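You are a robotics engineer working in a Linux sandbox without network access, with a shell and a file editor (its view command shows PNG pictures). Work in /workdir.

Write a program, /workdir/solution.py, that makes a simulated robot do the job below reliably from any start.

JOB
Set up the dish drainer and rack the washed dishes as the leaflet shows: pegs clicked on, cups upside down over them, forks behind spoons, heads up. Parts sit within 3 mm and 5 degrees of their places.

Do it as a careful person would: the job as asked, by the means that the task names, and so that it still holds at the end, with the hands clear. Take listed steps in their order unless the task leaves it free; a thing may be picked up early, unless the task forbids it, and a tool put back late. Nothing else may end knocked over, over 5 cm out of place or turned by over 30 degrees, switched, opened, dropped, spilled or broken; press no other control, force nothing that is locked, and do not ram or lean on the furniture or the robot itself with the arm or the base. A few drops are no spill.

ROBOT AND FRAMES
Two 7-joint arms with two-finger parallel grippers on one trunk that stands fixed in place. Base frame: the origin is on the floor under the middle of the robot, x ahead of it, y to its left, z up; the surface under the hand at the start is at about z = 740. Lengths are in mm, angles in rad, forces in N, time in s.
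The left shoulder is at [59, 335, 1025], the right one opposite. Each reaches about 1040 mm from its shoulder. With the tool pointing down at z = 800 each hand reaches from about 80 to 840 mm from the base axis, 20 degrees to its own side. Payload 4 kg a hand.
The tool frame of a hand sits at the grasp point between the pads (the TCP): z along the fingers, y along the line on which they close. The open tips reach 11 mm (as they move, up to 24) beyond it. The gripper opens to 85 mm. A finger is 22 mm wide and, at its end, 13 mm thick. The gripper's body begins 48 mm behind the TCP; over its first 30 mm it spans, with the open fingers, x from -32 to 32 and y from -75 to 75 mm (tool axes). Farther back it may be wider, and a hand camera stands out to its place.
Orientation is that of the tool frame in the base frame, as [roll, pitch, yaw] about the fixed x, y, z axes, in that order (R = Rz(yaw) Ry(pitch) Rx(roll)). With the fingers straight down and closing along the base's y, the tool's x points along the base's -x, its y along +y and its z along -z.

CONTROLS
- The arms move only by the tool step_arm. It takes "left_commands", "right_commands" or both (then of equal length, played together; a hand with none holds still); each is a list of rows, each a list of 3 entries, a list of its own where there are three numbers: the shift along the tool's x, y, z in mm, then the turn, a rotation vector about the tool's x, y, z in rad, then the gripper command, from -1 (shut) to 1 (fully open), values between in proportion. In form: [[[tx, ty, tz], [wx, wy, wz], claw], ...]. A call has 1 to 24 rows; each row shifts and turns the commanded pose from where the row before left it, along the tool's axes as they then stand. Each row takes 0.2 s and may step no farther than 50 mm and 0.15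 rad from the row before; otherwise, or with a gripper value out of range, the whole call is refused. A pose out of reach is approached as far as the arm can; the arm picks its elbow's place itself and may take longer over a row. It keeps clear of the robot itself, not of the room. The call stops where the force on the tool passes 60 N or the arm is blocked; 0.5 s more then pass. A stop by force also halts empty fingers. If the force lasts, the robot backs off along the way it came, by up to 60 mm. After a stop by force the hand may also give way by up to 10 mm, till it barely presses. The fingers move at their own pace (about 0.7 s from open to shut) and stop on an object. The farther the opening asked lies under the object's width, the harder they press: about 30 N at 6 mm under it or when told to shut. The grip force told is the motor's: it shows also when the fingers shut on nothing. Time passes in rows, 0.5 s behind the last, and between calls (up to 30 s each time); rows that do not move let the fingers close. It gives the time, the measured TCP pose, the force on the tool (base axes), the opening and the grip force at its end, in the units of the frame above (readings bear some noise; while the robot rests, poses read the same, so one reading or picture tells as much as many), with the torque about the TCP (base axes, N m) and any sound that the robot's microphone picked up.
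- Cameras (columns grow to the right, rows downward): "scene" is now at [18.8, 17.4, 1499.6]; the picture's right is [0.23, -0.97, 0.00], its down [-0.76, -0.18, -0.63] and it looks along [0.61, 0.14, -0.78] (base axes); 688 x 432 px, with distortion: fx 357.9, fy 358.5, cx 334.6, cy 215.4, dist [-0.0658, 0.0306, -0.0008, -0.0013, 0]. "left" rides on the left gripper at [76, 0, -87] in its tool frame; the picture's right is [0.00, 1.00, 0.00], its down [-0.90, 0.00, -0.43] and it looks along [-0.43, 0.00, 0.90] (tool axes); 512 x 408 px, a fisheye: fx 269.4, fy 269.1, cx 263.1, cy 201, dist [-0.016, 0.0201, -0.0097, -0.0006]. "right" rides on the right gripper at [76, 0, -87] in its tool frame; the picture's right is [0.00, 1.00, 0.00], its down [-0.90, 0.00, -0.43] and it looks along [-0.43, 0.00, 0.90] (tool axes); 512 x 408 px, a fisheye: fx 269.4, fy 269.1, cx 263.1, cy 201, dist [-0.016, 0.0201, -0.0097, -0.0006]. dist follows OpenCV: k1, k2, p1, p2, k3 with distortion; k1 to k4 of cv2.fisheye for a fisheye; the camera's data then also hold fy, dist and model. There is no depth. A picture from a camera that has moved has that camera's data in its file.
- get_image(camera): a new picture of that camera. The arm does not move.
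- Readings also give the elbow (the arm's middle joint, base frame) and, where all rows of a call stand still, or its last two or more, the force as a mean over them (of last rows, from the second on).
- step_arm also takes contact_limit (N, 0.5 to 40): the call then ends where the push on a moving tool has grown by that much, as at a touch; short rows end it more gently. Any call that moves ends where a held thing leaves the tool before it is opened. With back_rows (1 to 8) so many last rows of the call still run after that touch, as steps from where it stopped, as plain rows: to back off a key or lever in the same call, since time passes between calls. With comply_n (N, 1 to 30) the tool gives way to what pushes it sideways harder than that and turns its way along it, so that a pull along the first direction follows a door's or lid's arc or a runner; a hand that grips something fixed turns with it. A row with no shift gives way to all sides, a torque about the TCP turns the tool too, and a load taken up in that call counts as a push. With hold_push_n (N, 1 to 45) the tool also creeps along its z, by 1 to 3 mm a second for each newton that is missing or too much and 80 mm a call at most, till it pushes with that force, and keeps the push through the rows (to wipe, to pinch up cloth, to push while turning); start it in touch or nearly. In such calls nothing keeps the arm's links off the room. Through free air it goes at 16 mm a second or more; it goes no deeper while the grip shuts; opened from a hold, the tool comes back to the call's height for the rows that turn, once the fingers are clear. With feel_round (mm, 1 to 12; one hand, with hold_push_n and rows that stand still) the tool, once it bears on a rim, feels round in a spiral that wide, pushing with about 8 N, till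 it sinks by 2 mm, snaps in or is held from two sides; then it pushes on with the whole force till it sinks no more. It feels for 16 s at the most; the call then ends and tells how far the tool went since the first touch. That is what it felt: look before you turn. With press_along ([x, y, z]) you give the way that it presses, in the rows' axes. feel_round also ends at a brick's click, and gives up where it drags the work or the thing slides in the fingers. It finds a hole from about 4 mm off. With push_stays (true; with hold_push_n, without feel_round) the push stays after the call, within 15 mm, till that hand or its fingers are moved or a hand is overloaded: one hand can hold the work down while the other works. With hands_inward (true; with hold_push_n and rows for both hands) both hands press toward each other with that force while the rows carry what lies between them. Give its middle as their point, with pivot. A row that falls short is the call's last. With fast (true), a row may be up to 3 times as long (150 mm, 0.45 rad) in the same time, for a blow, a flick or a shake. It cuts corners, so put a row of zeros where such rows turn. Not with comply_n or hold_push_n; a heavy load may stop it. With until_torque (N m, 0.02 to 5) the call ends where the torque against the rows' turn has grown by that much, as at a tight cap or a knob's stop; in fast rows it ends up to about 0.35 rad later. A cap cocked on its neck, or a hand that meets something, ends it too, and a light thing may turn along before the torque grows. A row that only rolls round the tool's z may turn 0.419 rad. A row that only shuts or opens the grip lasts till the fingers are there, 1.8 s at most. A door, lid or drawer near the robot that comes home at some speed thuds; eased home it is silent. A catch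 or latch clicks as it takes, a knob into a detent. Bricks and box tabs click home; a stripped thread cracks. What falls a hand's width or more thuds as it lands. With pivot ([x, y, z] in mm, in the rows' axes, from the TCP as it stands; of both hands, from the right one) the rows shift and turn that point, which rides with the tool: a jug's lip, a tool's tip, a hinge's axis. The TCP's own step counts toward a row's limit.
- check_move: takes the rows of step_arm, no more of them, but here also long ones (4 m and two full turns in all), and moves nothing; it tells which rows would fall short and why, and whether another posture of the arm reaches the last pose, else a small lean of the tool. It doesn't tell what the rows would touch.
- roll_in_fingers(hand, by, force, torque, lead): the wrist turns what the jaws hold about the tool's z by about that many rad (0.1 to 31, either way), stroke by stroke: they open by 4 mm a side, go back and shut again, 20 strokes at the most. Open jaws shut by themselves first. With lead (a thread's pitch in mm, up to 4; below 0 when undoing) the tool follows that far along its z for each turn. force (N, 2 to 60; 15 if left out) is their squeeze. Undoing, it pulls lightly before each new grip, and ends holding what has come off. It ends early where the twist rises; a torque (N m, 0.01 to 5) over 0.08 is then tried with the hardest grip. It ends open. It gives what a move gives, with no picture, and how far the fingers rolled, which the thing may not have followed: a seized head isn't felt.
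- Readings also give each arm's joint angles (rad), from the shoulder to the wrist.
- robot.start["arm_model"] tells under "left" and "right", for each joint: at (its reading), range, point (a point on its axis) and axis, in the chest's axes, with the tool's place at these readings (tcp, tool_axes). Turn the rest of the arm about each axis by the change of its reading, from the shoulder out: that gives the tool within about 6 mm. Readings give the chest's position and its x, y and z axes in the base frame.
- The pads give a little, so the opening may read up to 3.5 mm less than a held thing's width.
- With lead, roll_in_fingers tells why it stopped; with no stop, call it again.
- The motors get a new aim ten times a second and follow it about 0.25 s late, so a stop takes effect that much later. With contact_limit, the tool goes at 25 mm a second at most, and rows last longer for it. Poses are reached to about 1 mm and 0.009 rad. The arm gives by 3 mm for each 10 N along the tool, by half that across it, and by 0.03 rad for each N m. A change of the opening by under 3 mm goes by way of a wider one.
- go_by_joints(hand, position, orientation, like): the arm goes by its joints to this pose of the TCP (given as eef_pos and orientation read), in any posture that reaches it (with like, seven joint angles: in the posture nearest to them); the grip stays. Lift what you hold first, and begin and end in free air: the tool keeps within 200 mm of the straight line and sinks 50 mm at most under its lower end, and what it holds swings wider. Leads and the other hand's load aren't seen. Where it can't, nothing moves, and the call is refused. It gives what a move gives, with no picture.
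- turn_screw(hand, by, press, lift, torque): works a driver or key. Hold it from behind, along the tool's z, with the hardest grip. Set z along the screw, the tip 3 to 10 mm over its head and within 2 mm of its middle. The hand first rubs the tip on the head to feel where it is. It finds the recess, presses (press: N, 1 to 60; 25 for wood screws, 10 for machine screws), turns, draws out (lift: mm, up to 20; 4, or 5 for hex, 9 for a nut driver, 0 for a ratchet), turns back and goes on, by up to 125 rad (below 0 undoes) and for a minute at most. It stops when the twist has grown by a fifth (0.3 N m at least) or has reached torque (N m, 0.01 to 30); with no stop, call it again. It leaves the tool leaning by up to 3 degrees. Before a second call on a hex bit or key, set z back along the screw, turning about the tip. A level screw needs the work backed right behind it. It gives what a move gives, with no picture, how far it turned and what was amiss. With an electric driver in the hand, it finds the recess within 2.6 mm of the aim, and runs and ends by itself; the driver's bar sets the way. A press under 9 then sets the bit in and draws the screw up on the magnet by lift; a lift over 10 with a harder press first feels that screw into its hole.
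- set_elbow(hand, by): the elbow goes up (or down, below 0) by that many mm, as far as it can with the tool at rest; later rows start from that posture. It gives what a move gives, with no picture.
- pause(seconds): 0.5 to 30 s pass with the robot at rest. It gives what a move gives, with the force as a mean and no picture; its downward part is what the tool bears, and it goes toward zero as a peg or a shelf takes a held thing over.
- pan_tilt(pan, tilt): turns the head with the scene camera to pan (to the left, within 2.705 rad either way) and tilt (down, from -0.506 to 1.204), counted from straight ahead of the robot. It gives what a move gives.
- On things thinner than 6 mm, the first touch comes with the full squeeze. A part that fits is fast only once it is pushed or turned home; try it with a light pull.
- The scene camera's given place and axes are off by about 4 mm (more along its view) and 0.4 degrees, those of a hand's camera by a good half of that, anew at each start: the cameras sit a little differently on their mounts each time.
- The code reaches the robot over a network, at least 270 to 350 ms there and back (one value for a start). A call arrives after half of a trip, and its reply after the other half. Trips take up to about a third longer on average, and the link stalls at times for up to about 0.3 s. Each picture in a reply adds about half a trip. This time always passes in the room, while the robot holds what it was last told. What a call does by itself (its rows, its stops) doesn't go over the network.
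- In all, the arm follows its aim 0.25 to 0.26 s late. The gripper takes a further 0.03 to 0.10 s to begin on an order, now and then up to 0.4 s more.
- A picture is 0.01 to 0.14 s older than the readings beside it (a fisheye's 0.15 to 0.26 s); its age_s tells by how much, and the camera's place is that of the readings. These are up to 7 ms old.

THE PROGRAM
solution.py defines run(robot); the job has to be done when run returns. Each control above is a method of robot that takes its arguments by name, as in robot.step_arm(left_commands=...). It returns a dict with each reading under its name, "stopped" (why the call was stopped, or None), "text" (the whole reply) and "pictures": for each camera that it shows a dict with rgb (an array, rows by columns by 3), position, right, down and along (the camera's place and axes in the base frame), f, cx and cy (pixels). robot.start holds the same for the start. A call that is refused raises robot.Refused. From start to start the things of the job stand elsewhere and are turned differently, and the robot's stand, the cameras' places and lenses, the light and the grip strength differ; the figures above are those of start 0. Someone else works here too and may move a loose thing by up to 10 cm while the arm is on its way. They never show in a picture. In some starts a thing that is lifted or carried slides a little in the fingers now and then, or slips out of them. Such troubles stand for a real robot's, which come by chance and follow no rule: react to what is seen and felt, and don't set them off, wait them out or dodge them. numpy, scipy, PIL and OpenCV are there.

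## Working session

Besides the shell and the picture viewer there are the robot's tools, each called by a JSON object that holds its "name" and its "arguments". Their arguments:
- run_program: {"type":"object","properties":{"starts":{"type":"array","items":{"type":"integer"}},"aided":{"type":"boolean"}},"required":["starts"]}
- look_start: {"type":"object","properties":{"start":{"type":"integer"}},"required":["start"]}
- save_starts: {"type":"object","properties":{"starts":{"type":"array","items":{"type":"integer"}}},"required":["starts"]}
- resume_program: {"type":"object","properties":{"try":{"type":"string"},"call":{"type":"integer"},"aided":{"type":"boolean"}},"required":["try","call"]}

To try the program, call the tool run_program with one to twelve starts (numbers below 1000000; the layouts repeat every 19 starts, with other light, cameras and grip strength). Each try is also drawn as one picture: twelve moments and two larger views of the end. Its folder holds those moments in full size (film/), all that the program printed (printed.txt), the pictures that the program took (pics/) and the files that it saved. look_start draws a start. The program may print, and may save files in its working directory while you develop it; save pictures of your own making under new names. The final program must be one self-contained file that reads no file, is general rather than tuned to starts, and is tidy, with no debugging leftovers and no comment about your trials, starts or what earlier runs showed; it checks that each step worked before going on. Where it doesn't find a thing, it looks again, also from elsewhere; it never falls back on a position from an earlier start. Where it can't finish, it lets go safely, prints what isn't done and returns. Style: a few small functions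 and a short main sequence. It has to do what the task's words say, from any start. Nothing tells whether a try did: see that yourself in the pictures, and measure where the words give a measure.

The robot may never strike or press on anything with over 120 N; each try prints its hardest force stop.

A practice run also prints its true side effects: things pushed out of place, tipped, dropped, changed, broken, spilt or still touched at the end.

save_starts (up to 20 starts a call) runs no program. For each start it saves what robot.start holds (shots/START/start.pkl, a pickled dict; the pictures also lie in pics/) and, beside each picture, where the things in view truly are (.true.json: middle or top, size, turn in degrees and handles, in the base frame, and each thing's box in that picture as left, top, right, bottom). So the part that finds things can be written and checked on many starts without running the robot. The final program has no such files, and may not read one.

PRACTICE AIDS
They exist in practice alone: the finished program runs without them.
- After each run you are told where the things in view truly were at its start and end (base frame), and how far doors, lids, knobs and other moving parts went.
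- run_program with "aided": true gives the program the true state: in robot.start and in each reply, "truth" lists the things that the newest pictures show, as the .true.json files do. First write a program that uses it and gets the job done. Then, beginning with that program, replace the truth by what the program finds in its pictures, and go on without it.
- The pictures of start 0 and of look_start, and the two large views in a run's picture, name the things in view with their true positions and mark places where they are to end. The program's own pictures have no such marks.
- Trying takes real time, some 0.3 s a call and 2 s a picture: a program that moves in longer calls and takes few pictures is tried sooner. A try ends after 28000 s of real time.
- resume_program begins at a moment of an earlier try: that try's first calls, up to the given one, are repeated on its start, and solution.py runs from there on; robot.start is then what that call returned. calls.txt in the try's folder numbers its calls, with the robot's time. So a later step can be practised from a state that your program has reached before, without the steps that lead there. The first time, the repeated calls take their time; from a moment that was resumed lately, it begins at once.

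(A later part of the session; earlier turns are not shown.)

```bash
cd /workdir; cat src/a_*.py src/b_*.py
```

```text
"""Sets up the dish drainer and racks the dishes in the order of the leaflet.

Every thing is a small geometric model. The head camera finds the models on the table, the
hand cameras fit them exactly (on the table, in the fingers and in their places), and a planner
picks grasps that are in reach and clear of the other things. Lengths are in mm, angles in degrees
(joints in rad), poses are 4 x 4 matrices in the base frame.
"""
import contextlib
import functools
import itertools
from dataclasses import dataclass, field

import cv2
import numpy as np
from scipy.optimize import least_squares
from scipy.spatial import ConvexHull
from scipy.spatial.transform import Rotation

TABLE = 740.0
inv = np.linalg.inv
norm = np.linalg.norm


class Trouble(Exception):
    """A step did not go as planned."""


# ---------------------------------------------------------------- poses

def shift(x=0.0, y=0.0, z=0.0):
    pose = np.eye(4)
    pose[:3, 3] = x, y, z
    return pose


def twist(vector):
    """The pose of a shift (first three entries) and a rotation vector in degrees (last three)."""
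    pose = shift(*vector[:3])
    pose[:3, :3] = cv2.Rodrigues(np.radians(np.array(vector[3:], float)))[0]
    return pose


def untwist(pose):
    return np.r_[pose[:3, 3], Rotation.from_matrix(pose[:3, :3]).as_rotvec(degrees=True)]


def turn(x=0.0, y=0.0, z=0.0):
    return twist([0, 0, 0, x, y, z])


def moved(pose, points):
    return np.asarray(points, float) @ pose[:3, :3].T + pose[:3, 3]


def gap(first, second):
    """Distance and angle between two poses."""
    vector = untwist(inv(first) @ second)
    return norm(vector[:3]), norm(vector[3:])


def between(first, second, share):
    return first @ twist(share * untwist(inv(first) @ second))


def heading(pose):
    return np.degrees(np.arctan2(-pose[0, 1], pose[1, 1]))


def ramp(values, low, high):
    return np.clip((values - low) / (high - low), 0, 1)


# ---------------------------------------------------------------- shapes

def box(xs, ys, zs):
    return np.array(list(itertools.product(xs, ys, zs)), float)


def ring(radius, z, x=0.0, y=0.0, count=24):
    angles = np.linspace(0, 2 * np.pi, count, endpoint=False)
    return np.c_[x + radius * np.cos(angles), y + radius * np.sin(angles), np.full(count, z)]


def cone(r0, z0, r1, z1, x=0.0, y=0.0):
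    count = 8 if max(r0, r1) < 6 else 20
    return np.r_[ring(r0, z0, x, y, count), ring(r1, z1, x, y, count)]


def loop(points):
    return list(zip(points, np.roll(points, -1, axis=0)))


def rectangle(xs, ys, z):
    return loop([(xs[0], ys[0], z), (xs[1], ys[0], z), (xs[1], ys[1], z), (xs[0], ys[1], z)])


def box_edges(xs, ys, zs):
    uprights = [((x, y, zs[0]), (x, y, zs[1])) for x in xs for y in ys]
    return rectangle(xs, ys, zs[0]) + rectangle(xs, ys, zs[1]) + uprights


class Shape:
    """Convex solids, with what a camera sees of them: straight lines, the flanks of upright cones
    (r0, z0, r1, z1, x, y), level rims (radius, z, normals) that show where just one normal faces the eye,
    and details, lines that show only from near by."""

    def __init__(self, solids, lines=(), flanks=(), rims=(), details=()):
        self.solids = [np.asarray(solid, float) for solid in solids]
        self.hulls = [ConvexHull(solid) for solid in self.solids]
        self.planes = [np.unique(hull.equations.round(5), axis=0) for hull in self.hulls]
        self.lines, self.flanks, self.rims, self.details = lines, flanks, rims, details
        self.corners = np.concatenate(self.solids)
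        self.low, self.high = self.corners.min(0), self.corners.max(0)
        self.middle = (self.low + self.high) / 2
        self.radius = norm(self.corners - self.middle, axis=1).max()

    def skin(self):
        """Points all over the surface."""
        points = []
        for hull in self.hulls:
            spacing = np.clip(hull.area ** 0.5 / 12, 5, 18)
            for a, b, c in hull.points[hull.simplices]:
                steps = int(max(norm(b - a), norm(c - a), norm(c - b)) / spacing) + 1
                i, j = np.triu_indices(steps + 1)
                points.append(a + np.outer(i, b - a) / steps + np.outer(steps - j, c - a) / steps)
        points = np.concatenate(points)
        return points[np.unique((points / 4).round(), axis=0, return_index=True)[1]]

    def distance(self, points, limit=60.0):
        """The least distance of the points from the solids (negative inside), at most limit."""
        points = points[((points > self.low - limit) & (points < self.high + limit)).all(1)]
        if len(points) == 0:
            return limit
        return min(limit, *((points @ p[:, :3].T + p[:, 3]).max(1).min() for p in self.planes))

    def hides(self, points, eye, margin):
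        """Which of the points lie behind a solid, grown by margin, as seen from the eye."""
        hidden = np.zeros(len(points), bool)
        for planes in self.planes:
            height = points @ planes[:, :3].T + planes[:, 3] - margin
            rate = (eye - points) @ planes[:, :3].T + 1e-9
            enter = np.where(rate < 0, -height / rate, 0).max(1).clip(0)
            leave = np.where(rate > 0, -height / rate, 1).min(1).clip(None, 0.85)
            hidden |= enter < leave
        return hidden

    def edges(self, eye, spacing):
        """Points on the edges that show from the eye, and the edges' directions there."""
        lines = [*self.lines, *(self.details if norm(eye) < 400 else ())]
        for r0, z0, r1, z1, x, y in self.flanks:
            slope = (r1 - r0) / (z1 - z0)
            cosine = (r0 + slope * (eye[2] - z0)) / max(np.hypot(eye[0] - x, eye[1] - y), 1e-6)
            for side in (-1, 1) if abs(cosine) < 1 else ():
                angle = np.arctan2(eye[1] - y, eye[0] - x) + side * np.arccos(cosine)
                out = np.array([np.cos(angle), np.sin(angle), 0])
                lines.append([(x, y, z0) + r0 * out, (x, y, z1) + r1 * out])
        for radius, z, normals in self.rims:
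            circle = ring(radius, z, count=72)
            facing = np.c_[circle[:, :2] @ eye[:2] / radius - radius, eye[2] - circle[:, 2]] @ np.transpose(normals) > 0
            lines += list(itertools.compress(loop(circle), facing.sum(1) == 1))
        lines = np.array(lines, float)
        spans = lines[:, 1] - lines[:, 0]
        lengths = norm(spans, axis=1)
        marks = np.arange(spacing / 2, lengths.sum(), spacing)
        index = np.searchsorted(lengths.cumsum(), marks)
        directions = spans[index] / lengths[index, None]
        points = lines[index, 1] - directions * (lengths.cumsum()[index] - marks)[:, None]
        shown = ~self.hides(points, eye, -0.4)
        return points[shown], directions[shown]


# ---------------------------------------------------------------- the things
# The drainer's frame has its origin on the table under its middle, x to the back and y to the left.

FLOOR = 8.0
STUDS = [(-66.0, y) for y in (120, 40, -40, -120)]
STUD_TOP = 17.0
RACK_PLACE = shift(48, 74, FLOOR)
HOLDER_PLACE = shift(48, -86, FLOOR)
DOWELS = [(x, y) for x in (-32, 32) for y in (-64, -32, 0, 32, 64)]
CELLS = [(x, y) for x in (13.75, -13.75) for y in (34.3, 0, -34.3)]


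def walls(xs, ys, top, thick=3):
    return ([box((x - thick * (x == xs[1]), x + thick * (x == xs[0])), ys, (0, top)) for x in xs]
            + [box(xs, (y - thick * (y == ys[1]), y + thick * (y == ys[0])), (0, top)) for y in ys])


def drainer_shape():
    def rim(inset):
        return ([((x, -153, 18), (x, 153, 18)) for x in (inset - 110, 110 - inset)]
                + [((-98, y, 18), (98, y, 18)) for y in (inset - 165, 165 - inset)])

    tall, low = ((14.6, 81.4), (-143.6, -28.4), 23), ((5.5, 90.5), (-2.5, 150.5), 12)
    solids = [box((-110, 110), (-165, 165), (0, FLOOR))] + walls((-110, 110), (-165, 165), 18)
    solids += walls(*tall) + walls(*low) + [cone(4, FLOOR, 4, STUD_TOP, x, y) for x, y in STUDS]
    studs = [line for x, y in STUDS for line in loop(ring(4, STUD_TOP, x, y))]
    details = [line for x, y in STUDS for radius in (31.7, 33.3) for line in loop(ring(radius, FLOOR, x, y, 48))]
    details += rim(3) + [line for xs, ys, z in (tall, low) for line in rectangle(np.add(xs, (3, -3)), np.add(ys, (3, -3)), z)]
    return Shape(solids, rim(0) + studs + rectangle(*tall), details=details + rectangle(*low))


def leaflet_shape():
    outline = loop([(0, -210, 4), (0, 210, 4), (153, 210, 264), (153, -210, 264)])
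    return Shape([np.r_[box((0, 170), (-210, 210), (0,)), box((153, 170), (-210, 210), (264,))]], outline)


def rack_shape():
    bars = [((x - 6, x + 6), (-72, 72), (0, 12)) for x in (-32, 32)]
    bars += [((-26, 26), (y - 6, y + 6), (0, 12)) for y in (-66, 66)]
    dowels = [(2.5, 12, 2.5, 76, x, y) for x, y in DOWELS]
    lines = rectangle((-38, 38), (-72, 72), 12) + rectangle((-26, 26), (-60, 60), 12)
    return Shape([box(*bar) for bar in bars] + [cone(*dowel) for dowel in dowels], lines, dowels)


def holder_shape():
    outside = (-29, 29), (-53, 53), (0, 78)
    mouths = [line for x, y in CELLS for line in rectangle((x - 12.3, x + 12.3), (y - 15.7, y + 15.7), 78)]
    return Shape([box(*outside)], box_edges(*outside) + mouths)


def round_shape(profile, circles=()):
    """A turned shape from its profile of (radius, height); the circles show as edges besides its outline."""
    flanks = [(*low, *high, 0, 0) for low, high in zip(profile, profile[1:])]
    normals = [(0, -1)] + [(z1 - z0, r0 - r1) for r0, z0, r1, z1, _, _ in flanks] + [(0, 1)]
    rims = [(*corner, normals[i:i + 2]) for i, corner in enumerate(profile)]
    lines = [line for circle in circles for line in loop(ring(*circle, count=72))]
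    return Shape([cone(*flank) for flank in flanks], lines, flanks, rims)


def cutlery_shape(head, outline):
    """The handle's end is the origin; z runs up to the head and y across the width."""
    handle = (-4, 4), (-5.7, 5.7), (0, 93)
    neck = [((0, y, 95), (0, y, 113)) for y in (-3, 3)]
    slab = np.r_[[(x, y, z) for x in (-1.5, 1.5) for _, y, z in head]]
    solids = [box(*handle), box((-1.5, 1.5), (-3, 3), (93, 114)), slab]
    return Shape(solids, box_edges(*handle) + neck + outline)


def fork_shape():
    sides = [[(0, s * 3, 113.5), (0, s * 10.5, 120.5), (0, s * 10.5, 128), (0, s * 9.3, 155)] for s in (-1, 1)]
    outline = [line for side in sides for line in zip(side, side[1:])]
    outline += [((0, y + s * 1.4, 129), (0, y + s * 0.7, 155)) for y in (-2.9, 2.9) for s in (-1, 1)]
    return cutlery_shape(sides[0] + sides[1], outline)


def spoon_shape():
    bowl = [(0, 13 * y, 134.5 + 20.5 * z) for y, z, _ in ring(1, 0)]
    return cutlery_shape(bowl, loop(bowl))


def plate_shape():
    inner, outer = ring(49, 12.5, count=16), ring(64.5, 20.5, count=16)
    sectors = np.stack([inner, outer, np.roll(inner, 1, 0), np.roll(outer, 1, 0)], 1)
    solids = [cone(40, 0, 49, 14)] + [np.r_[sector, sector + (0, 0, 1.5)] for sector in sectors]
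    return Shape(solids, rims=[(62, 20.6, [(-1, 1)]), (64.5, 23, [(1, -1)])])


@dataclass(eq=False)
class Kind:
    """A sort of thing. Stances are the ways it stands ready, mishaps the ways it may lie after a fall;
    each is a pose over the table with the range of headings to look for."""
    name: str
    count: int
    colour: str
    shape: Shape
    stances: list
    mishaps: list = field(default_factory=list)


UPRIGHT = np.eye(4)
ROUND, HALF_TURN, FULL_TURN = (0, 1), (-90, 90), (-180, 180)
FLAT = shift(-77.5, 0, 4) @ turn(y=90)
ON_REST = shift(z=14) @ FLAT
DRAINER = Kind('drainer', 1, 'grey', drainer_shape(), [(UPRIGHT, (-48, 49))])
LEAFLET = Kind('leaflet', 1, 'pale', leaflet_shape(), [])
PLATE = Kind('plate', 4, 'white', plate_shape(), [(UPRIGHT, ROUND)])
CUP = Kind('cup', 4, 'blue', round_shape([(21.2, 0), (23.2, 2.8), (28.9, 72)], [(21.2, 0), (25.9, 72)]),
           [(UPRIGHT, ROUND), (shift(z=72) @ turn(x=180), ROUND)], [(shift(-36, 0, 22) @ turn(y=84.8), FULL_TURN)])
HOLDER = Kind('cutlery holder', 1, 'pale', holder_shape(), [(UPRIGHT, HALF_TURN)])
FORK = Kind('fork', 3, 'pale', fork_shape(), [(ON_REST, (-45, 46))], [(FLAT, FULL_TURN)])
SPOON = Kind('spoon', 3, 'pale', spoon_shape(), FORK.stances, FORK.mishaps)
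CUTLERY = [FORK, SPOON]
PEG = Kind('peg', 4, 'pale', round_shape([(11, 0), (10.3, 11), (8.4, 12), (6.4, 52), (5.3, 55.5)]),
           [(UPRIGHT, ROUND)], [(shift(-27, 0, 11.5) @ turn(y=96), FULL_TURN)])
RACK = Kind('plate rack', 1, 'beech', rack_shape(), [(UPRIGHT, HALF_TURN)])


@dataclass(eq=False)
class Thing:
    kind: Kind
    pose: np.ndarray
    placed: bool = False
    grain: float = np.inf

    @property
    def middle(self):
        return moved(self.pose, self.kind.shape.middle)


def finger_tip(opening):
    """How far the finger tips reach beyond the TCP."""
    return np.sqrt(57.15 ** 2 - (opening / 2 - 5.5) ** 2) - 33.0


@functools.lru_cache(maxsize=None)
def hand_shape(opening):
    """The gripper with its camera and wrist in the tool frame, for an opening in whole mm."""
    tip, half = finger_tip(opening), opening / 2
    knuckle = np.interp(opening, [0, 40, 85], [55, 60, 61]), np.interp(opening, [0, 40, 85], [-63, -73, -87])
    solids = [np.r_[box((-20, 20), (-13, 13), (-48,)), box((-32, 32), (-41, 41), (-78, -95))],
              cone(38, -150, 38, -95), cone(42, -310, 42, -150), box((-57, -35), (-18, 18), (-120, -81)),
              box((35, 98), (-18, 18), (-117, -89)), box((30, 83), (-48, 48), (-173, -147))]
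    for side in (-1, 1):
        def plate(width, *corners):
            return [(x, side * y, z) for x in (-width, width) for y, z in corners]
        solids += [plate(11, (half, tip), (half + 9.5, tip), (half + 13, tip - 6), (half + 13, tip - 38),
                         (half, tip - 38)),
                   plate(17, (half + 2, tip - 38), (half + 13, tip - 30), (half + 37, tip - 33),
                         (knuckle[0] + 7, knuckle[1]), (knuckle[0], knuckle[1] - 7), (8, -80))]
    return Shape(solids)
```

```bash
cd /workdir; cat src/c_*.py src/d_*.py
```

```text
# ---------------------------------------------------------------- seeing

PLANAR = np.array([1, 1, 0, 0, 0, 1])
WORK_AREA = np.mgrid[150:1101:20, -700:801:20, 740:741].reshape(3, -1).T.astype(float)


def sample(image, pixels):
    pixels = np.asarray(pixels, np.float32)
    return cv2.remap(image, pixels[..., 0], pixels[..., 1], cv2.INTER_LINEAR, borderMode=cv2.BORDER_REPLICATE)


class Picture:
    """A camera's picture with its pose; hand is the (shape, pose) of the gripper that blocks its view."""

    def __init__(self, data, pose=None, hand=None):
        self.data, self.hand = data, hand
        self.pose = shift(*data['position']) if pose is None else pose
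        if pose is None:
            self.pose[:3, :3] = np.transpose([data['right'], data['down'], data['along']])
        self.size = np.array(data['rgb'].shape[1::-1])
        rgb = cv2.GaussianBlur(data['rgb'].astype(np.float32), (0, 0), 0.7) + 4
        red, green, blue = rgb.transpose(2, 0, 1)
        light = rgb.mean(2)
        warm, yellow = np.log(red / blue), np.log(green / np.sqrt(red * blue))
        wood = self.wood_colour(np.dstack([warm, yellow, light]))
        self.cool, self.yellow, self.light = wood[0] - warm, yellow - wood[1], light / wood[2]
        self.level = cv2.GaussianBlur(light, (0, 0), 3) + 20
        whiteness = np.maximum(np.minimum(red, blue), 0.65 * wood[2])
        self.channels = np.dstack([light, light * self.cool, light * self.yellow.clip(-0.01), whiteness])

    def wood_colour(self, colours):
        pixels = self.project(WORK_AREA[(np.abs(WORK_AREA[:, :2] - (620, 50)) < (300, 480)).all(1)])
        seen = sample(colours, pixels[self.inside(pixels)][None])[0] if self.inside(pixels).any() else colours[0]
        wood = seen[(seen[:, 0] > 0.4) & (seen[:, 2] > 40)]
        return np.median(wood, axis=0) if len(wood) > 15 else np.array([0.58, 0.05, 110])

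    @property
    def eye(self):
        return self.pose[:3, 3]

    def project(self, points, pose=None):
        x, y, z = np.moveaxis(moved(inv(self.pose if pose is None else pose), points), -1, 0)
        k = self.data['dist']
        if self.data['model'] == 'fisheye':
            radius = np.hypot(x, y) + 1e-9
            angle = np.arctan2(radius, z)
            scale = angle * np.polyval([k[3], k[2], k[1], k[0], 1], np.minimum(angle * angle, 1.7)) / radius
            u, v = x * scale, y * scale
        else:
            x, y = x / np.maximum(z, 1), y / np.maximum(z, 1)
            square = np.minimum(x * x + y * y, 2.5)
            scale = np.polyval([k[4], k[1], k[0], 1], square)
            u = x * scale + 2 * k[2] * x * y + k[3] * (square + 2 * x * x)
            v = y * scale + 2 * k[3] * x * y + k[2] * (square + 2 * y * y)
        return np.stack([u * self.data['f'] + self.data['cx'], v * self.data['fy'] + self.data['cy']], -1)

    def point_at(self, pixel, near):
        """The point at the height of near that shows at the pixel."""
        point = np.array(near, float)
        for _ in range(3):
            at, *steps = self.project(point + [[0, 0, 0], [1, 0, 0], [0, 1, 0]])
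            point[:2] += np.linalg.lstsq((steps - at).T, pixel - at, rcond=None)[0]
        return point

    def inside(self, pixels, border=4):
        within = ((pixels > border) & (pixels < self.size - 1 - border)).all(-1)
        if self.data['model'] == 'fisheye':
            within &= norm(pixels - (self.data['cx'], self.data['cy']), axis=-1) < 0.98 * self.data['f']
        return within

    def pixel_size(self, point):
        return norm(point - self.eye) / self.data['f']

    def colour_map(self, colour):
        """How well each pixel, from 0 to 1, has the colour of a kind of thing."""
        if colour == 'beech':
            return ramp(self.yellow, 0.006, 0.022)
        foreign = ramp(self.cool, 0.12, 0.3)
        grey = ramp(self.cool, 0.6, 0.65) * ramp(-self.light, -1.6, -1.35)
        return {'foreign': foreign,
                'grey': grey * ramp(-self.cool, -0.9, -0.8) * ramp(self.light, 0.3, 0.5),
                'pale': foreign * (1 - grey) * ramp(self.light, 0.4, 0.6) * ramp(-self.cool, -0.9, -0.75),
                'white': foreign * ramp(self.light, 1.0, 1.4),
                'blue': np.maximum(ramp(self.cool, 0.75, 0.9), 0.8 * foreign * ramp(-self.light, -1.0, -0.8))
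                * ramp(self.light, 0.25, 0.4)}[colour]

    @functools.lru_cache(maxsize=4)
    def contrast(self, colour):
        """The channels in which the edges of a thing of that colour stand out."""
        return self.channels * np.float32({'beech': [1, 0.7, 9, 0], 'white': [0, 0, 0, 1.3]}.get(colour, [0.7, 1, 0, 0]))

    @functools.lru_cache(maxsize=4)
    def gradients(self, colour):
        smooth = cv2.GaussianBlur(self.contrast(colour), (0, 0), 1.2)
        dy, dx = (part / self.level[..., None] for part in np.gradient(smooth, axis=(0, 1)))
        return np.dstack([(dx * dx).sum(2), 2 * (dx * dy).sum(2), (dy * dy).sum(2)])

    def silhouette(self, shape, pose):
        mask = np.zeros(self.size[::-1], np.uint8)
        pixels = (self.project(moved(pose, shape.corners)).clip(-2000, 2000) * 16).astype(np.int32)
        for solid in np.split(pixels, np.cumsum([len(solid) for solid in shape.solids])[:-1]):
            cv2.fillConvexPoly(mask, cv2.convexHull(solid), 1, shift=4)
        return mask

    def outline(self, shape, pose, others=(), spacing=2.5):
        """The model's edge points in view, their normals in the picture, and the share that is in view."""
        size = self.pixel_size(moved(pose, shape.middle))
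        points, directions = shape.edges(moved(inv(pose), self.eye), spacing * size)
        points, directions = moved(pose, points), directions @ pose[:3, :3].T
        pixels = self.project(points)
        shown = self.inside(pixels)
        for other, where in [(thing.kind.shape, thing.pose) for thing in others]:
            towards, to_other = moved(pose, shape.middle) - self.eye, moved(where, other.middle) - self.eye
            nearest = towards * np.clip(to_other @ towards / (towards @ towards), 0, 1)
            if norm(to_other - nearest) < other.radius + shape.radius:
                shown &= ~other.hides(moved(inv(where), points), moved(inv(where), self.eye), -0.4)
        if self.hand:
            shown &= ~self.hand[0].hides(moved(inv(self.hand[1]), points), moved(inv(self.hand[1]), self.eye), 1.5)
        tangents = self.project(points + directions) - pixels
        shown &= norm(tangents, axis=1) * size > 0.2
        normals = tangents[:, ::-1] * (1, -1) / (norm(tangents, axis=1, keepdims=True) + 1e-9)
        return points[shown], normals[shown], shown.mean() if len(shown) else 0.0

    def nearest_edges(self, pixels, normals, colour, reach):
        """How far along its normal each pixel lies from an edge, and how distinct that edge is."""
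        steps = np.arange(-reach - 1, reach + 1.1, 0.5)
        profile = sample(self.contrast(colour), pixels[:, None] + steps[:, None] * normals[:, None])
        slope = norm(profile[:, 2:] - profile[:, :-2], axis=2) / sample(self.level, pixels[:, None])
        left, centre, right = slope[:, :-2], slope[:, 1:-1], slope[:, 2:]
        merit = np.sqrt(centre) * ((centre >= left) & (centre >= right)) * np.exp(-(steps[2:-2] / reach) ** 2)
        best = np.arange(len(pixels)), merit.argmax(1)
        fine = 0.25 * (left - right)[best] / np.minimum((left + right - 2 * centre)[best], -1e-6)
        return steps[2:-2][best[1]] + fine.clip(-0.5, 0.5), ramp(centre[best], 0.025, 0.07) * (merit[best] > 0)


@dataclass
class Fit:
    pose: np.ndarray
    match: float
    in_view: float


def nudged(pose, frame, vector):
    return frame @ twist(vector) @ inv(frame) @ pose


def search(picture, kind, start, frame, spans, others):
    """The pose on a grid around start (spans along and about the frame's axes) that lies best on edges."""
    points, normals, _ = picture.outline(kind.shape, start, others, 4)
    if len(points) < 8:
        return start
    keep = np.linspace(0, len(points) - 1, min(len(points), 140)).astype(int)
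    local, (nx, ny) = moved(inv(frame), points[keep]), normals[keep].T
    step = 1.6 * picture.pixel_size(points.mean(0))
    steps = np.r_[[step] * 3, [np.degrees(step / norm(local, axis=1).mean())] * 3]
    axes = [np.linspace(-span, span, 2 * int(min(span / size + 0.6, 14)) + 1) if span > size / 2 else [0.0]
            for span, size in zip(spans, steps)]
    offsets = np.array(list(itertools.product(*axes[:3])))
    best = -1, None
    for angles in itertools.product(*axes[3:]):
        pixels = picture.project(moved(frame, moved(turn(*angles), local) + offsets[:, None]))
        tensor = sample(picture.gradients(kind.colour), pixels)
        slope = np.sqrt((tensor * np.c_[nx * nx, nx * ny, ny * ny]).sum(2).clip(0))
        distance = norm(np.c_[offsets, np.tile(angles, (len(offsets), 1))] / np.maximum(spans, 1e-6), axis=1)
        scores = (slope / (slope + 0.06)).mean(1) - 0.015 * distance ** 2
        if scores.max() > best[0]:
            best = scores.max(), np.r_[offsets[scores.argmax()], angles]
    return nudged(start, frame, best[1])


def refine(picture, kind, pose, frame, slack, others):
    """Pulls the model onto the nearest edges; slack tells how freely it moves in each of the frame's axes."""
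    total, match, in_view = np.zeros(6), 0.0, 0.0
    for reach in (4, 3, 2, 2, 1.5, 1.5):
        points, normals, in_view = picture.outline(kind.shape, pose, others)
        if len(points) < 8:
            return Fit(pose, 0.0, 0.0)
        pixels = picture.project(points)
        offsets, strength = picture.nearest_edges(pixels, normals, kind.colour, reach)
        match = (strength * ramp(-np.abs(offsets), -1.5, -0.8)).mean()
        rates = np.transpose([((picture.project(moved(nudged(np.eye(4), frame, 0.1 * axis), points)) - pixels)
                               * normals).sum(1) * 10 for axis in np.eye(6)])
        step = np.zeros(6)
        for _ in range(4):
            weighted = rates.T * min(1, 20 / len(points)) * strength / (1 + ((offsets - rates @ step) / (0.3 * reach)) ** 2)
            stiffness = 1 / np.maximum(slack, 1e-4) ** 2
            step = np.linalg.solve(weighted @ rates + np.diag(stiffness), weighted @ offsets - stiffness * total)
        total += step
        pose = nudged(pose, frame, step)
    return Fit(pose, match, in_view)


def track(picture, kind, pose, frame, spans, others):
    """Fits a thing that is expected at the pose, but may have moved within the spans."""
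    stayed = refine(picture, kind, pose, frame, spans / 40, others)
    slid = refine(picture, kind, search(picture, kind, pose, frame, spans, others), frame, spans / 3, others)
    return slid if slid.match > stayed.match + 0.1 else stayed


def is_round(kind, pose):
    return kind in (PLATE, CUP, PEG) and abs(pose[2, 2]) > 0.95


def fit_standing(picture, kind, start, others, reach=12, angle=5):
    """Fits a thing that rests on a level surface."""
    frame = shift(*moved(start, kind.shape.middle))
    spans = PLANAR * np.repeat([reach, 0 if is_round(kind, start) else angle], 3)
    return refine(picture, kind, search(picture, kind, start, frame, spans, others), frame, spans, others)


def blobs(picture, kind, stances, wanted, unwanted):
    """Poses at which the kind's silhouette covers wanted pixels, with few unwanted ones round it."""
    found = []
    for (stance, headings), (x, y) in itertools.product(stances, WORK_AREA[(WORK_AREA[:, :2] % 120 < 20).all(1), :2]):
        middle = moved(stance, kind.shape.middle)
        centre = np.array([x, y, TABLE]) + middle
        half = int(min(80 / picture.pixel_size(centre), 150))
        u, v = picture.project(centre).round().astype(int)
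        window = wanted[max(v - half, 0):max(v + half, 0), max(u - half, 0):max(u + half, 0)]
        if window.sum() * picture.pixel_size(centre) ** 2 < 0.3 * kind.shape.radius ** 2:
            continue
        for yaw in np.arange(*headings, np.clip(900 // kind.shape.radius, 6, 20)):
            pose = shift(*centre) @ turn(z=yaw) @ shift(*-middle) @ stance
            scores = cover_scores(picture.silhouette(kind.shape, pose), wanted, unwanted, half)
            peaks = (scores > 0.3) & (scores == cv2.dilate(scores, np.ones((5, 5))))
            found += [(scores[row, column], pose, centre, (column - half, row - half))
                      for row, column in zip(*np.nonzero(peaks))]
    for _, pose, centre, offset in sorted(found, key=lambda item: -item[0]):
        yield shift(*(picture.point_at(picture.project(centre) + offset, centre) - centre)) @ pose


def cover_scores(mask, wanted, unwanted, half=0):
    """How well the mask covers a blob, for all shifts by up to half pixels."""
    around = cv2.dilate(mask, np.ones((7, 7), np.uint8))
    u, v, width, height = cv2.boundingRect(around)
    if mask.sum() < 12:
        return np.zeros((2 * half + 1, 2 * half + 1), np.float32)
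    scores = 0
    for image, kernel, sign in ((wanted, mask, 1), (unwanted, around - mask, -1)):
        kernel = kernel[v:v + height, u:u + width].astype(np.float32)
        patch = cv2.getRectSubPix(image, (width + 2 * half, height + 2 * half), (u + (width - 1) / 2, v + (height - 1) / 2))
        scores = scores + sign * cv2.matchTemplate(patch, kernel / max(kernel.sum(), 1), cv2.TM_CCORR)
    return scores


def overlap(first, second):
    relative = inv(first.pose) @ second.pose
    return first.kind.shape.distance(moved(relative, second.kind.shape.skin)) < -3.5


def missing(group, things):
    return sum(kind.count for kind in group) - sum(thing.kind in group for thing in things)


def find_things(picture, kinds, things, mishaps=False):
    """Adds to things those of the kinds that are missing from it and show in the picture."""
    for group in kinds:
        colour = group[0].colour
        wanted = picture.colour_map(colour)
        unwanted = picture.colour_map(colour if colour == 'beech' else 'foreign')

        def explain(thing):
            unexplained = 1 - cv2.dilate(picture.silhouette(thing.kind.shape, thing.pose), np.ones((3, 3)))
            unwanted[:] *= unexplained
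            if thing.kind is not DRAINER:
                wanted[:] *= unexplained
            elif colour == 'blue':
                wanted[:] *= np.maximum(unexplained, picture.cool > 0.8)

        if not missing(group, things):
            continue
        for thing in things:
            explain(thing)
        lead, tried = group[0], []
        for pose in blobs(picture, lead, lead.stances + lead.mishaps * mishaps, wanted, unwanted):
            if not missing(group, things) or len(tried) > 12 * len(group):
                break
            if any(gap(pose, old)[0] < 12 and gap(pose, old)[1] < 20 for old in tried):
                continue
            if cover_scores(picture.silhouette(lead.shape, pose), wanted, unwanted).item() < 0.3:
                continue
            tried.append(pose)
            fits = [(fit_standing(picture, kind, pose, things, 8, 6), kind) for kind in group]
            fit, kind = max(fits, key=lambda item: item[0].match)
            thing = Thing(kind, fit.pose)
            if fit.match > 0.5 and fit.in_view > 0.4 and not any(overlap(old, thing) for old in things):
                things.append(thing)
                explain(thing)


def find_leaflet(picture, drainer):
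    """The leaflet stands behind the drainer."""
    start = shift(*drainer.pose[:3, 3]) @ shift(210, 40)
    start = search(picture, LEAFLET, start, start, PLANAR * np.repeat([95, 18], 3), [])
    return fit_standing(picture, LEAFLET, start, [], 12, 3)


def stud_spot(picture, point):
    """The middle of the bright stud top that shows near the point, or None."""
    pixel, half = picture.project(point), int(9 / picture.pixel_size(point)) + 2
    for _ in range(2):
        if not picture.inside(pixel, half + 1):
            return None
        u, v = np.mgrid[-half:half + 1, -half:half + 1] + pixel.round().astype(int)[:, None, None]
        patch = picture.data['rgb'][v, u].mean(2)
        floor = np.median(patch)
        if patch.max() < 1.35 * floor:
            return None
        weights = ramp((patch - floor) / (patch.max() - floor), 0.5, 0.8)
        pixel = np.array([np.average(u, weights=weights), np.average(v, weights=weights)])
    return pixel if patch.min() > 0.45 * floor else None


def stud_spots(picture, drainer):
    """Pairs of a stud's top in the drainer's frame and its pixel."""
    pose = fit_standing(picture, DRAINER, drainer.pose, [], 25, 3).pose
    tops = [np.array([x, y, STUD_TOP]) for x, y in STUDS]
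    spots = [(top, stud_spot(picture, moved(pose, top))) for top in tops]
    return [(top, pixel) for top, pixel in spots if pixel is not None]



# ---------------------------------------------------------------- the arms

UPPER_ARM, FOREARM, HAND = 420.8, 314.4, 309.5
JOINT_LOW = np.array([-3.05, -2.19, -3.05, 0.04, -3.05, -2.04, -3.05])
JOINT_HIGH = np.array([3.05, 2.19, 3.05, 2.53, 3.05, 2.04, 3.05])
DOWN = turn(x=180)


def hand_pose(point, azimuth, lean):
    """Fingers down at the point, leaning towards the azimuth, with the camera on that side."""
    return shift(*point) @ turn(z=azimuth) @ turn(y=-lean) @ DOWN


def spin(axis, angles):
    """Rotation matrices about the y (1) or z (2) axis."""
    i, j = (axis + 1) % 3, (axis + 2) % 3
    matrices = np.zeros(np.shape(angles) + (3, 3))
    matrices[..., axis, axis] = 1
    matrices[..., i, i] = matrices[..., j, j] = np.cos(angles)
    matrices[..., j, i], matrices[..., i, j] = np.sin(angles), -np.sin(angles)
    return matrices


class Arm:
    def __init__(self, robot, side):
        self.robot, self.side = robot, side
        self.outward = 1 if side == 'left' else -1
        self.signs = np.array([-1, 1, 1, 1, 1, 1, 1] if side == 'left' else [1, 1, -1, 1, -1, 1, -1])
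        self.shoulder = np.array(robot.start['chest position']) + (60, 330 * self.outward, 0)
        self.bias = np.zeros(3)
        self.claw, self.clicked = 1.0, False
        self.load = self.held = self.grasp = None
        self.read(robot.start)
        self.camera = inv(self.pose) @ Picture(robot.start['pictures'][side]).pose

    def read(self, reply):
        self.pose = shift(*(reply[f'{self.side}_eef_pos'] + self.bias))
        self.pose[:3, :3] = Rotation.from_euler('xyz', reply[f'{self.side}_orientation']).as_matrix()
        self.joints = np.array(reply[f'{self.side}_joint angles'])
        self.opening = reply[f'{self.side}_opening']
        self.force = np.array(reply[f'{self.side}_wrist_force'])
        if self.load:
            self.load.pose = self.pose @ self.held
        return reply

    @property
    def shape(self):
        return hand_shape(int(np.clip(round(self.opening), 0, 85)))

    def tool_pose(self, joints):
        a = joints * self.signs
        upper = spin(2, a[0]) @ spin(1, a[1]) @ spin(2, a[2])
        fore = upper @ spin(1, a[3])
        pose = np.eye(4)
        pose[:3, :3] = fore @ spin(2, a[4]) @ spin(1, a[5]) @ spin(2, a[6] + np.pi)
        pose[:3, 3] = self.shoulder + UPPER_ARM * upper[:, 2] + FOREARM * fore[:, 2] + HAND * pose[:3, 2]
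        return pose

    def postures(self, pose):
        """Joint angles for the pose, for several places of the elbow and both of the wrist, and their strain."""
        swivel = np.radians(np.arange(-75, 76, 15))
        wrist = pose[:3, 3] - HAND * pose[:3, 2] - self.shoulder
        reach = norm(wrist)
        along = wrist / reach
        up = np.array([0, 0, 1]) - along[2] * along
        aside = (np.outer(np.cos(swivel), up) + np.outer(np.sin(swivel), np.cross(along, up))) / norm(up)
        cosine = np.clip((UPPER_ARM ** 2 + reach ** 2 - FOREARM ** 2) / (2 * UPPER_ARM * reach), -1, 1)
        elbow = cosine * along + np.sqrt(1 - cosine ** 2) * aside
        a = np.zeros((len(swivel), 7))
        a[:, 0], a[:, 1] = np.arctan2(elbow[:, 1], elbow[:, 0]), np.arccos(elbow[:, 2].clip(-1, 1))
        axes = spin(2, a[:, 0]) @ spin(1, a[:, 1])
        fore = np.einsum('nji,nj->ni', axes, wrist - UPPER_ARM * elbow)
        a[:, 2], a[:, 3] = np.arctan2(fore[:, 1], fore[:, 0]), np.arctan2(norm(fore[:, :2], axis=1), fore[:, 2])
        rest = (axes @ spin(2, a[:, 2]) @ spin(1, a[:, 3])).transpose(0, 2, 1) @ pose[:3, :3]
        a[:, 4], a[:, 5] = np.arctan2(rest[:, 1, 2], rest[:, 0, 2]), np.arccos(rest[:, 2, 2].clip(-1, 1))
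        a[:, 6] = np.arctan2(-rest[:, 2, 1], rest[:, 2, 0])
        flipped = a * (1, 1, 1, 1, 1, -1, 1) - np.pi * np.sign(a) * (0, 0, 0, 0, 1, 0, 1)
        joints = np.r_[a, flipped] * self.signs
        margin = np.minimum(joints - JOINT_LOW, JOINT_HIGH - joints)
        strain = (np.tile(swivel, 2) ** 2 + 3 * (ramp(-margin / (.6, .4, .6, .45, .8, .5, .9), -1, 0) ** 2).sum(1)
                  + 4 * ramp(-joints[:, 3], -0.9, -0.2) ** 2 + 2 * ramp(-np.abs(joints[:, 5]), -0.45, 0) ** 2
                  + 2 * ramp(-self.outward * np.arctan2(wrist[1], wrist[0]), 0.5, 1.5))
        return joints, np.where((margin > (.1, .1, .1, .06, .2, .1, .2)).all(1) & (joints[:, 3] > 0.25), strain, np.inf)

    def posture(self, poses, near=None, weight=0.1):
        """The easiest joint angles at the first pose from which the others are reached too, and their strain."""
        options = [self.postures(pose) for pose in poses]
        joints = options[0][0]
        strain = np.max([strain + 100 * (np.abs(other - joints).max(1) > 2) for other, strain in options], axis=0)
        strain = strain + weight * np.abs(joints - (self.joints if near is None else near)).sum(1)
        return joints[strain.argmin()], strain.min() if strain.min() < 100 else np.inf

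    def step(self, rows, **options):
        reply = self.read(self.robot.step_arm(**{f'{self.side}_commands': rows}, **options))
        self.clicked |= 'snap' in reply['text']
        return reply

    def wait(self, count=1, **options):
        return self.step([[[0, 0, 0], [0, 0, 0], self.claw]] * count, **options)

    def glide(self, target, stride=30.0, touch=None):
        """Goes straight to the target; tells whether it was stopped on the way."""
        while True:
            total = untwist(inv(self.pose) @ target)
            count = int(max(norm(total[:3]) / stride, norm(total[3:]) / 6)) + 1
            rows = [[(turn(*-total[3:] * i / count)[:3, :3] @ total[:3] / count).tolist(),
                     np.radians(total[3:] / count).tolist(), self.claw] for i in range(count)]
            rows.append([[0, 0, 0], [0, 0, 0], self.claw])
            stopped = self.step(rows[:24], **({'contact_limit': touch} if touch else {}))['stopped']
            if stopped or len(rows) <= 25:
                return bool(stopped)

    def go(self, target, stride=30.0, within=2.5, touch=None):
        """Goes straight to the target through free air."""
        for attempt in range(3):
            if self.glide(between(self.pose, target, 0.7) if attempt else target, stride, touch):
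                raise Trouble(f'the {self.side} hand was stopped on its way')
            distance, angle = gap(self.pose, target)
            if distance < within and angle < 1:
                return
        if distance > 4 or angle > 2:
            raise Trouble(f'the {self.side} hand fell short')

    def swing(self, pose, joints, splits=2):
        """Goes to the pose by the joints, in shorter parts where the robot finds no way."""
        angles = Rotation.from_matrix(pose[:3, :3]).as_euler('xyz')
        try:
            reply = self.robot.go_by_joints(hand=self.side, position=(pose[:3, 3] - self.bias).tolist(),
                                            orientation=angles.tolist(), like=joints.tolist())
        except self.robot.Refused:
            if not splits:
                raise Trouble(f'the {self.side} arm finds no way')
            halfway = (self.joints + joints) / 2
            self.swing(self.tool_pose(halfway), halfway, splits - 1)
            return self.swing(pose, joints, splits - 1)
        if self.read(reply)['stopped']:
            raise Trouble(f'the {self.side} arm was stopped: {reply["stopped"]}')

    def jaws(self, opening):
        self.claw = float(np.clip(opening / 42.5 - 1, -1, 1))
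        self.wait()

    def open_for(self, grasp):
        self.grasp = grasp
        self.jaws(grasp.opening)

    def look(self):
        data = self.robot.get_image(camera=self.side)['pictures'][self.side]
        return Picture(data, self.pose @ self.camera, (self.shape, self.pose))
```

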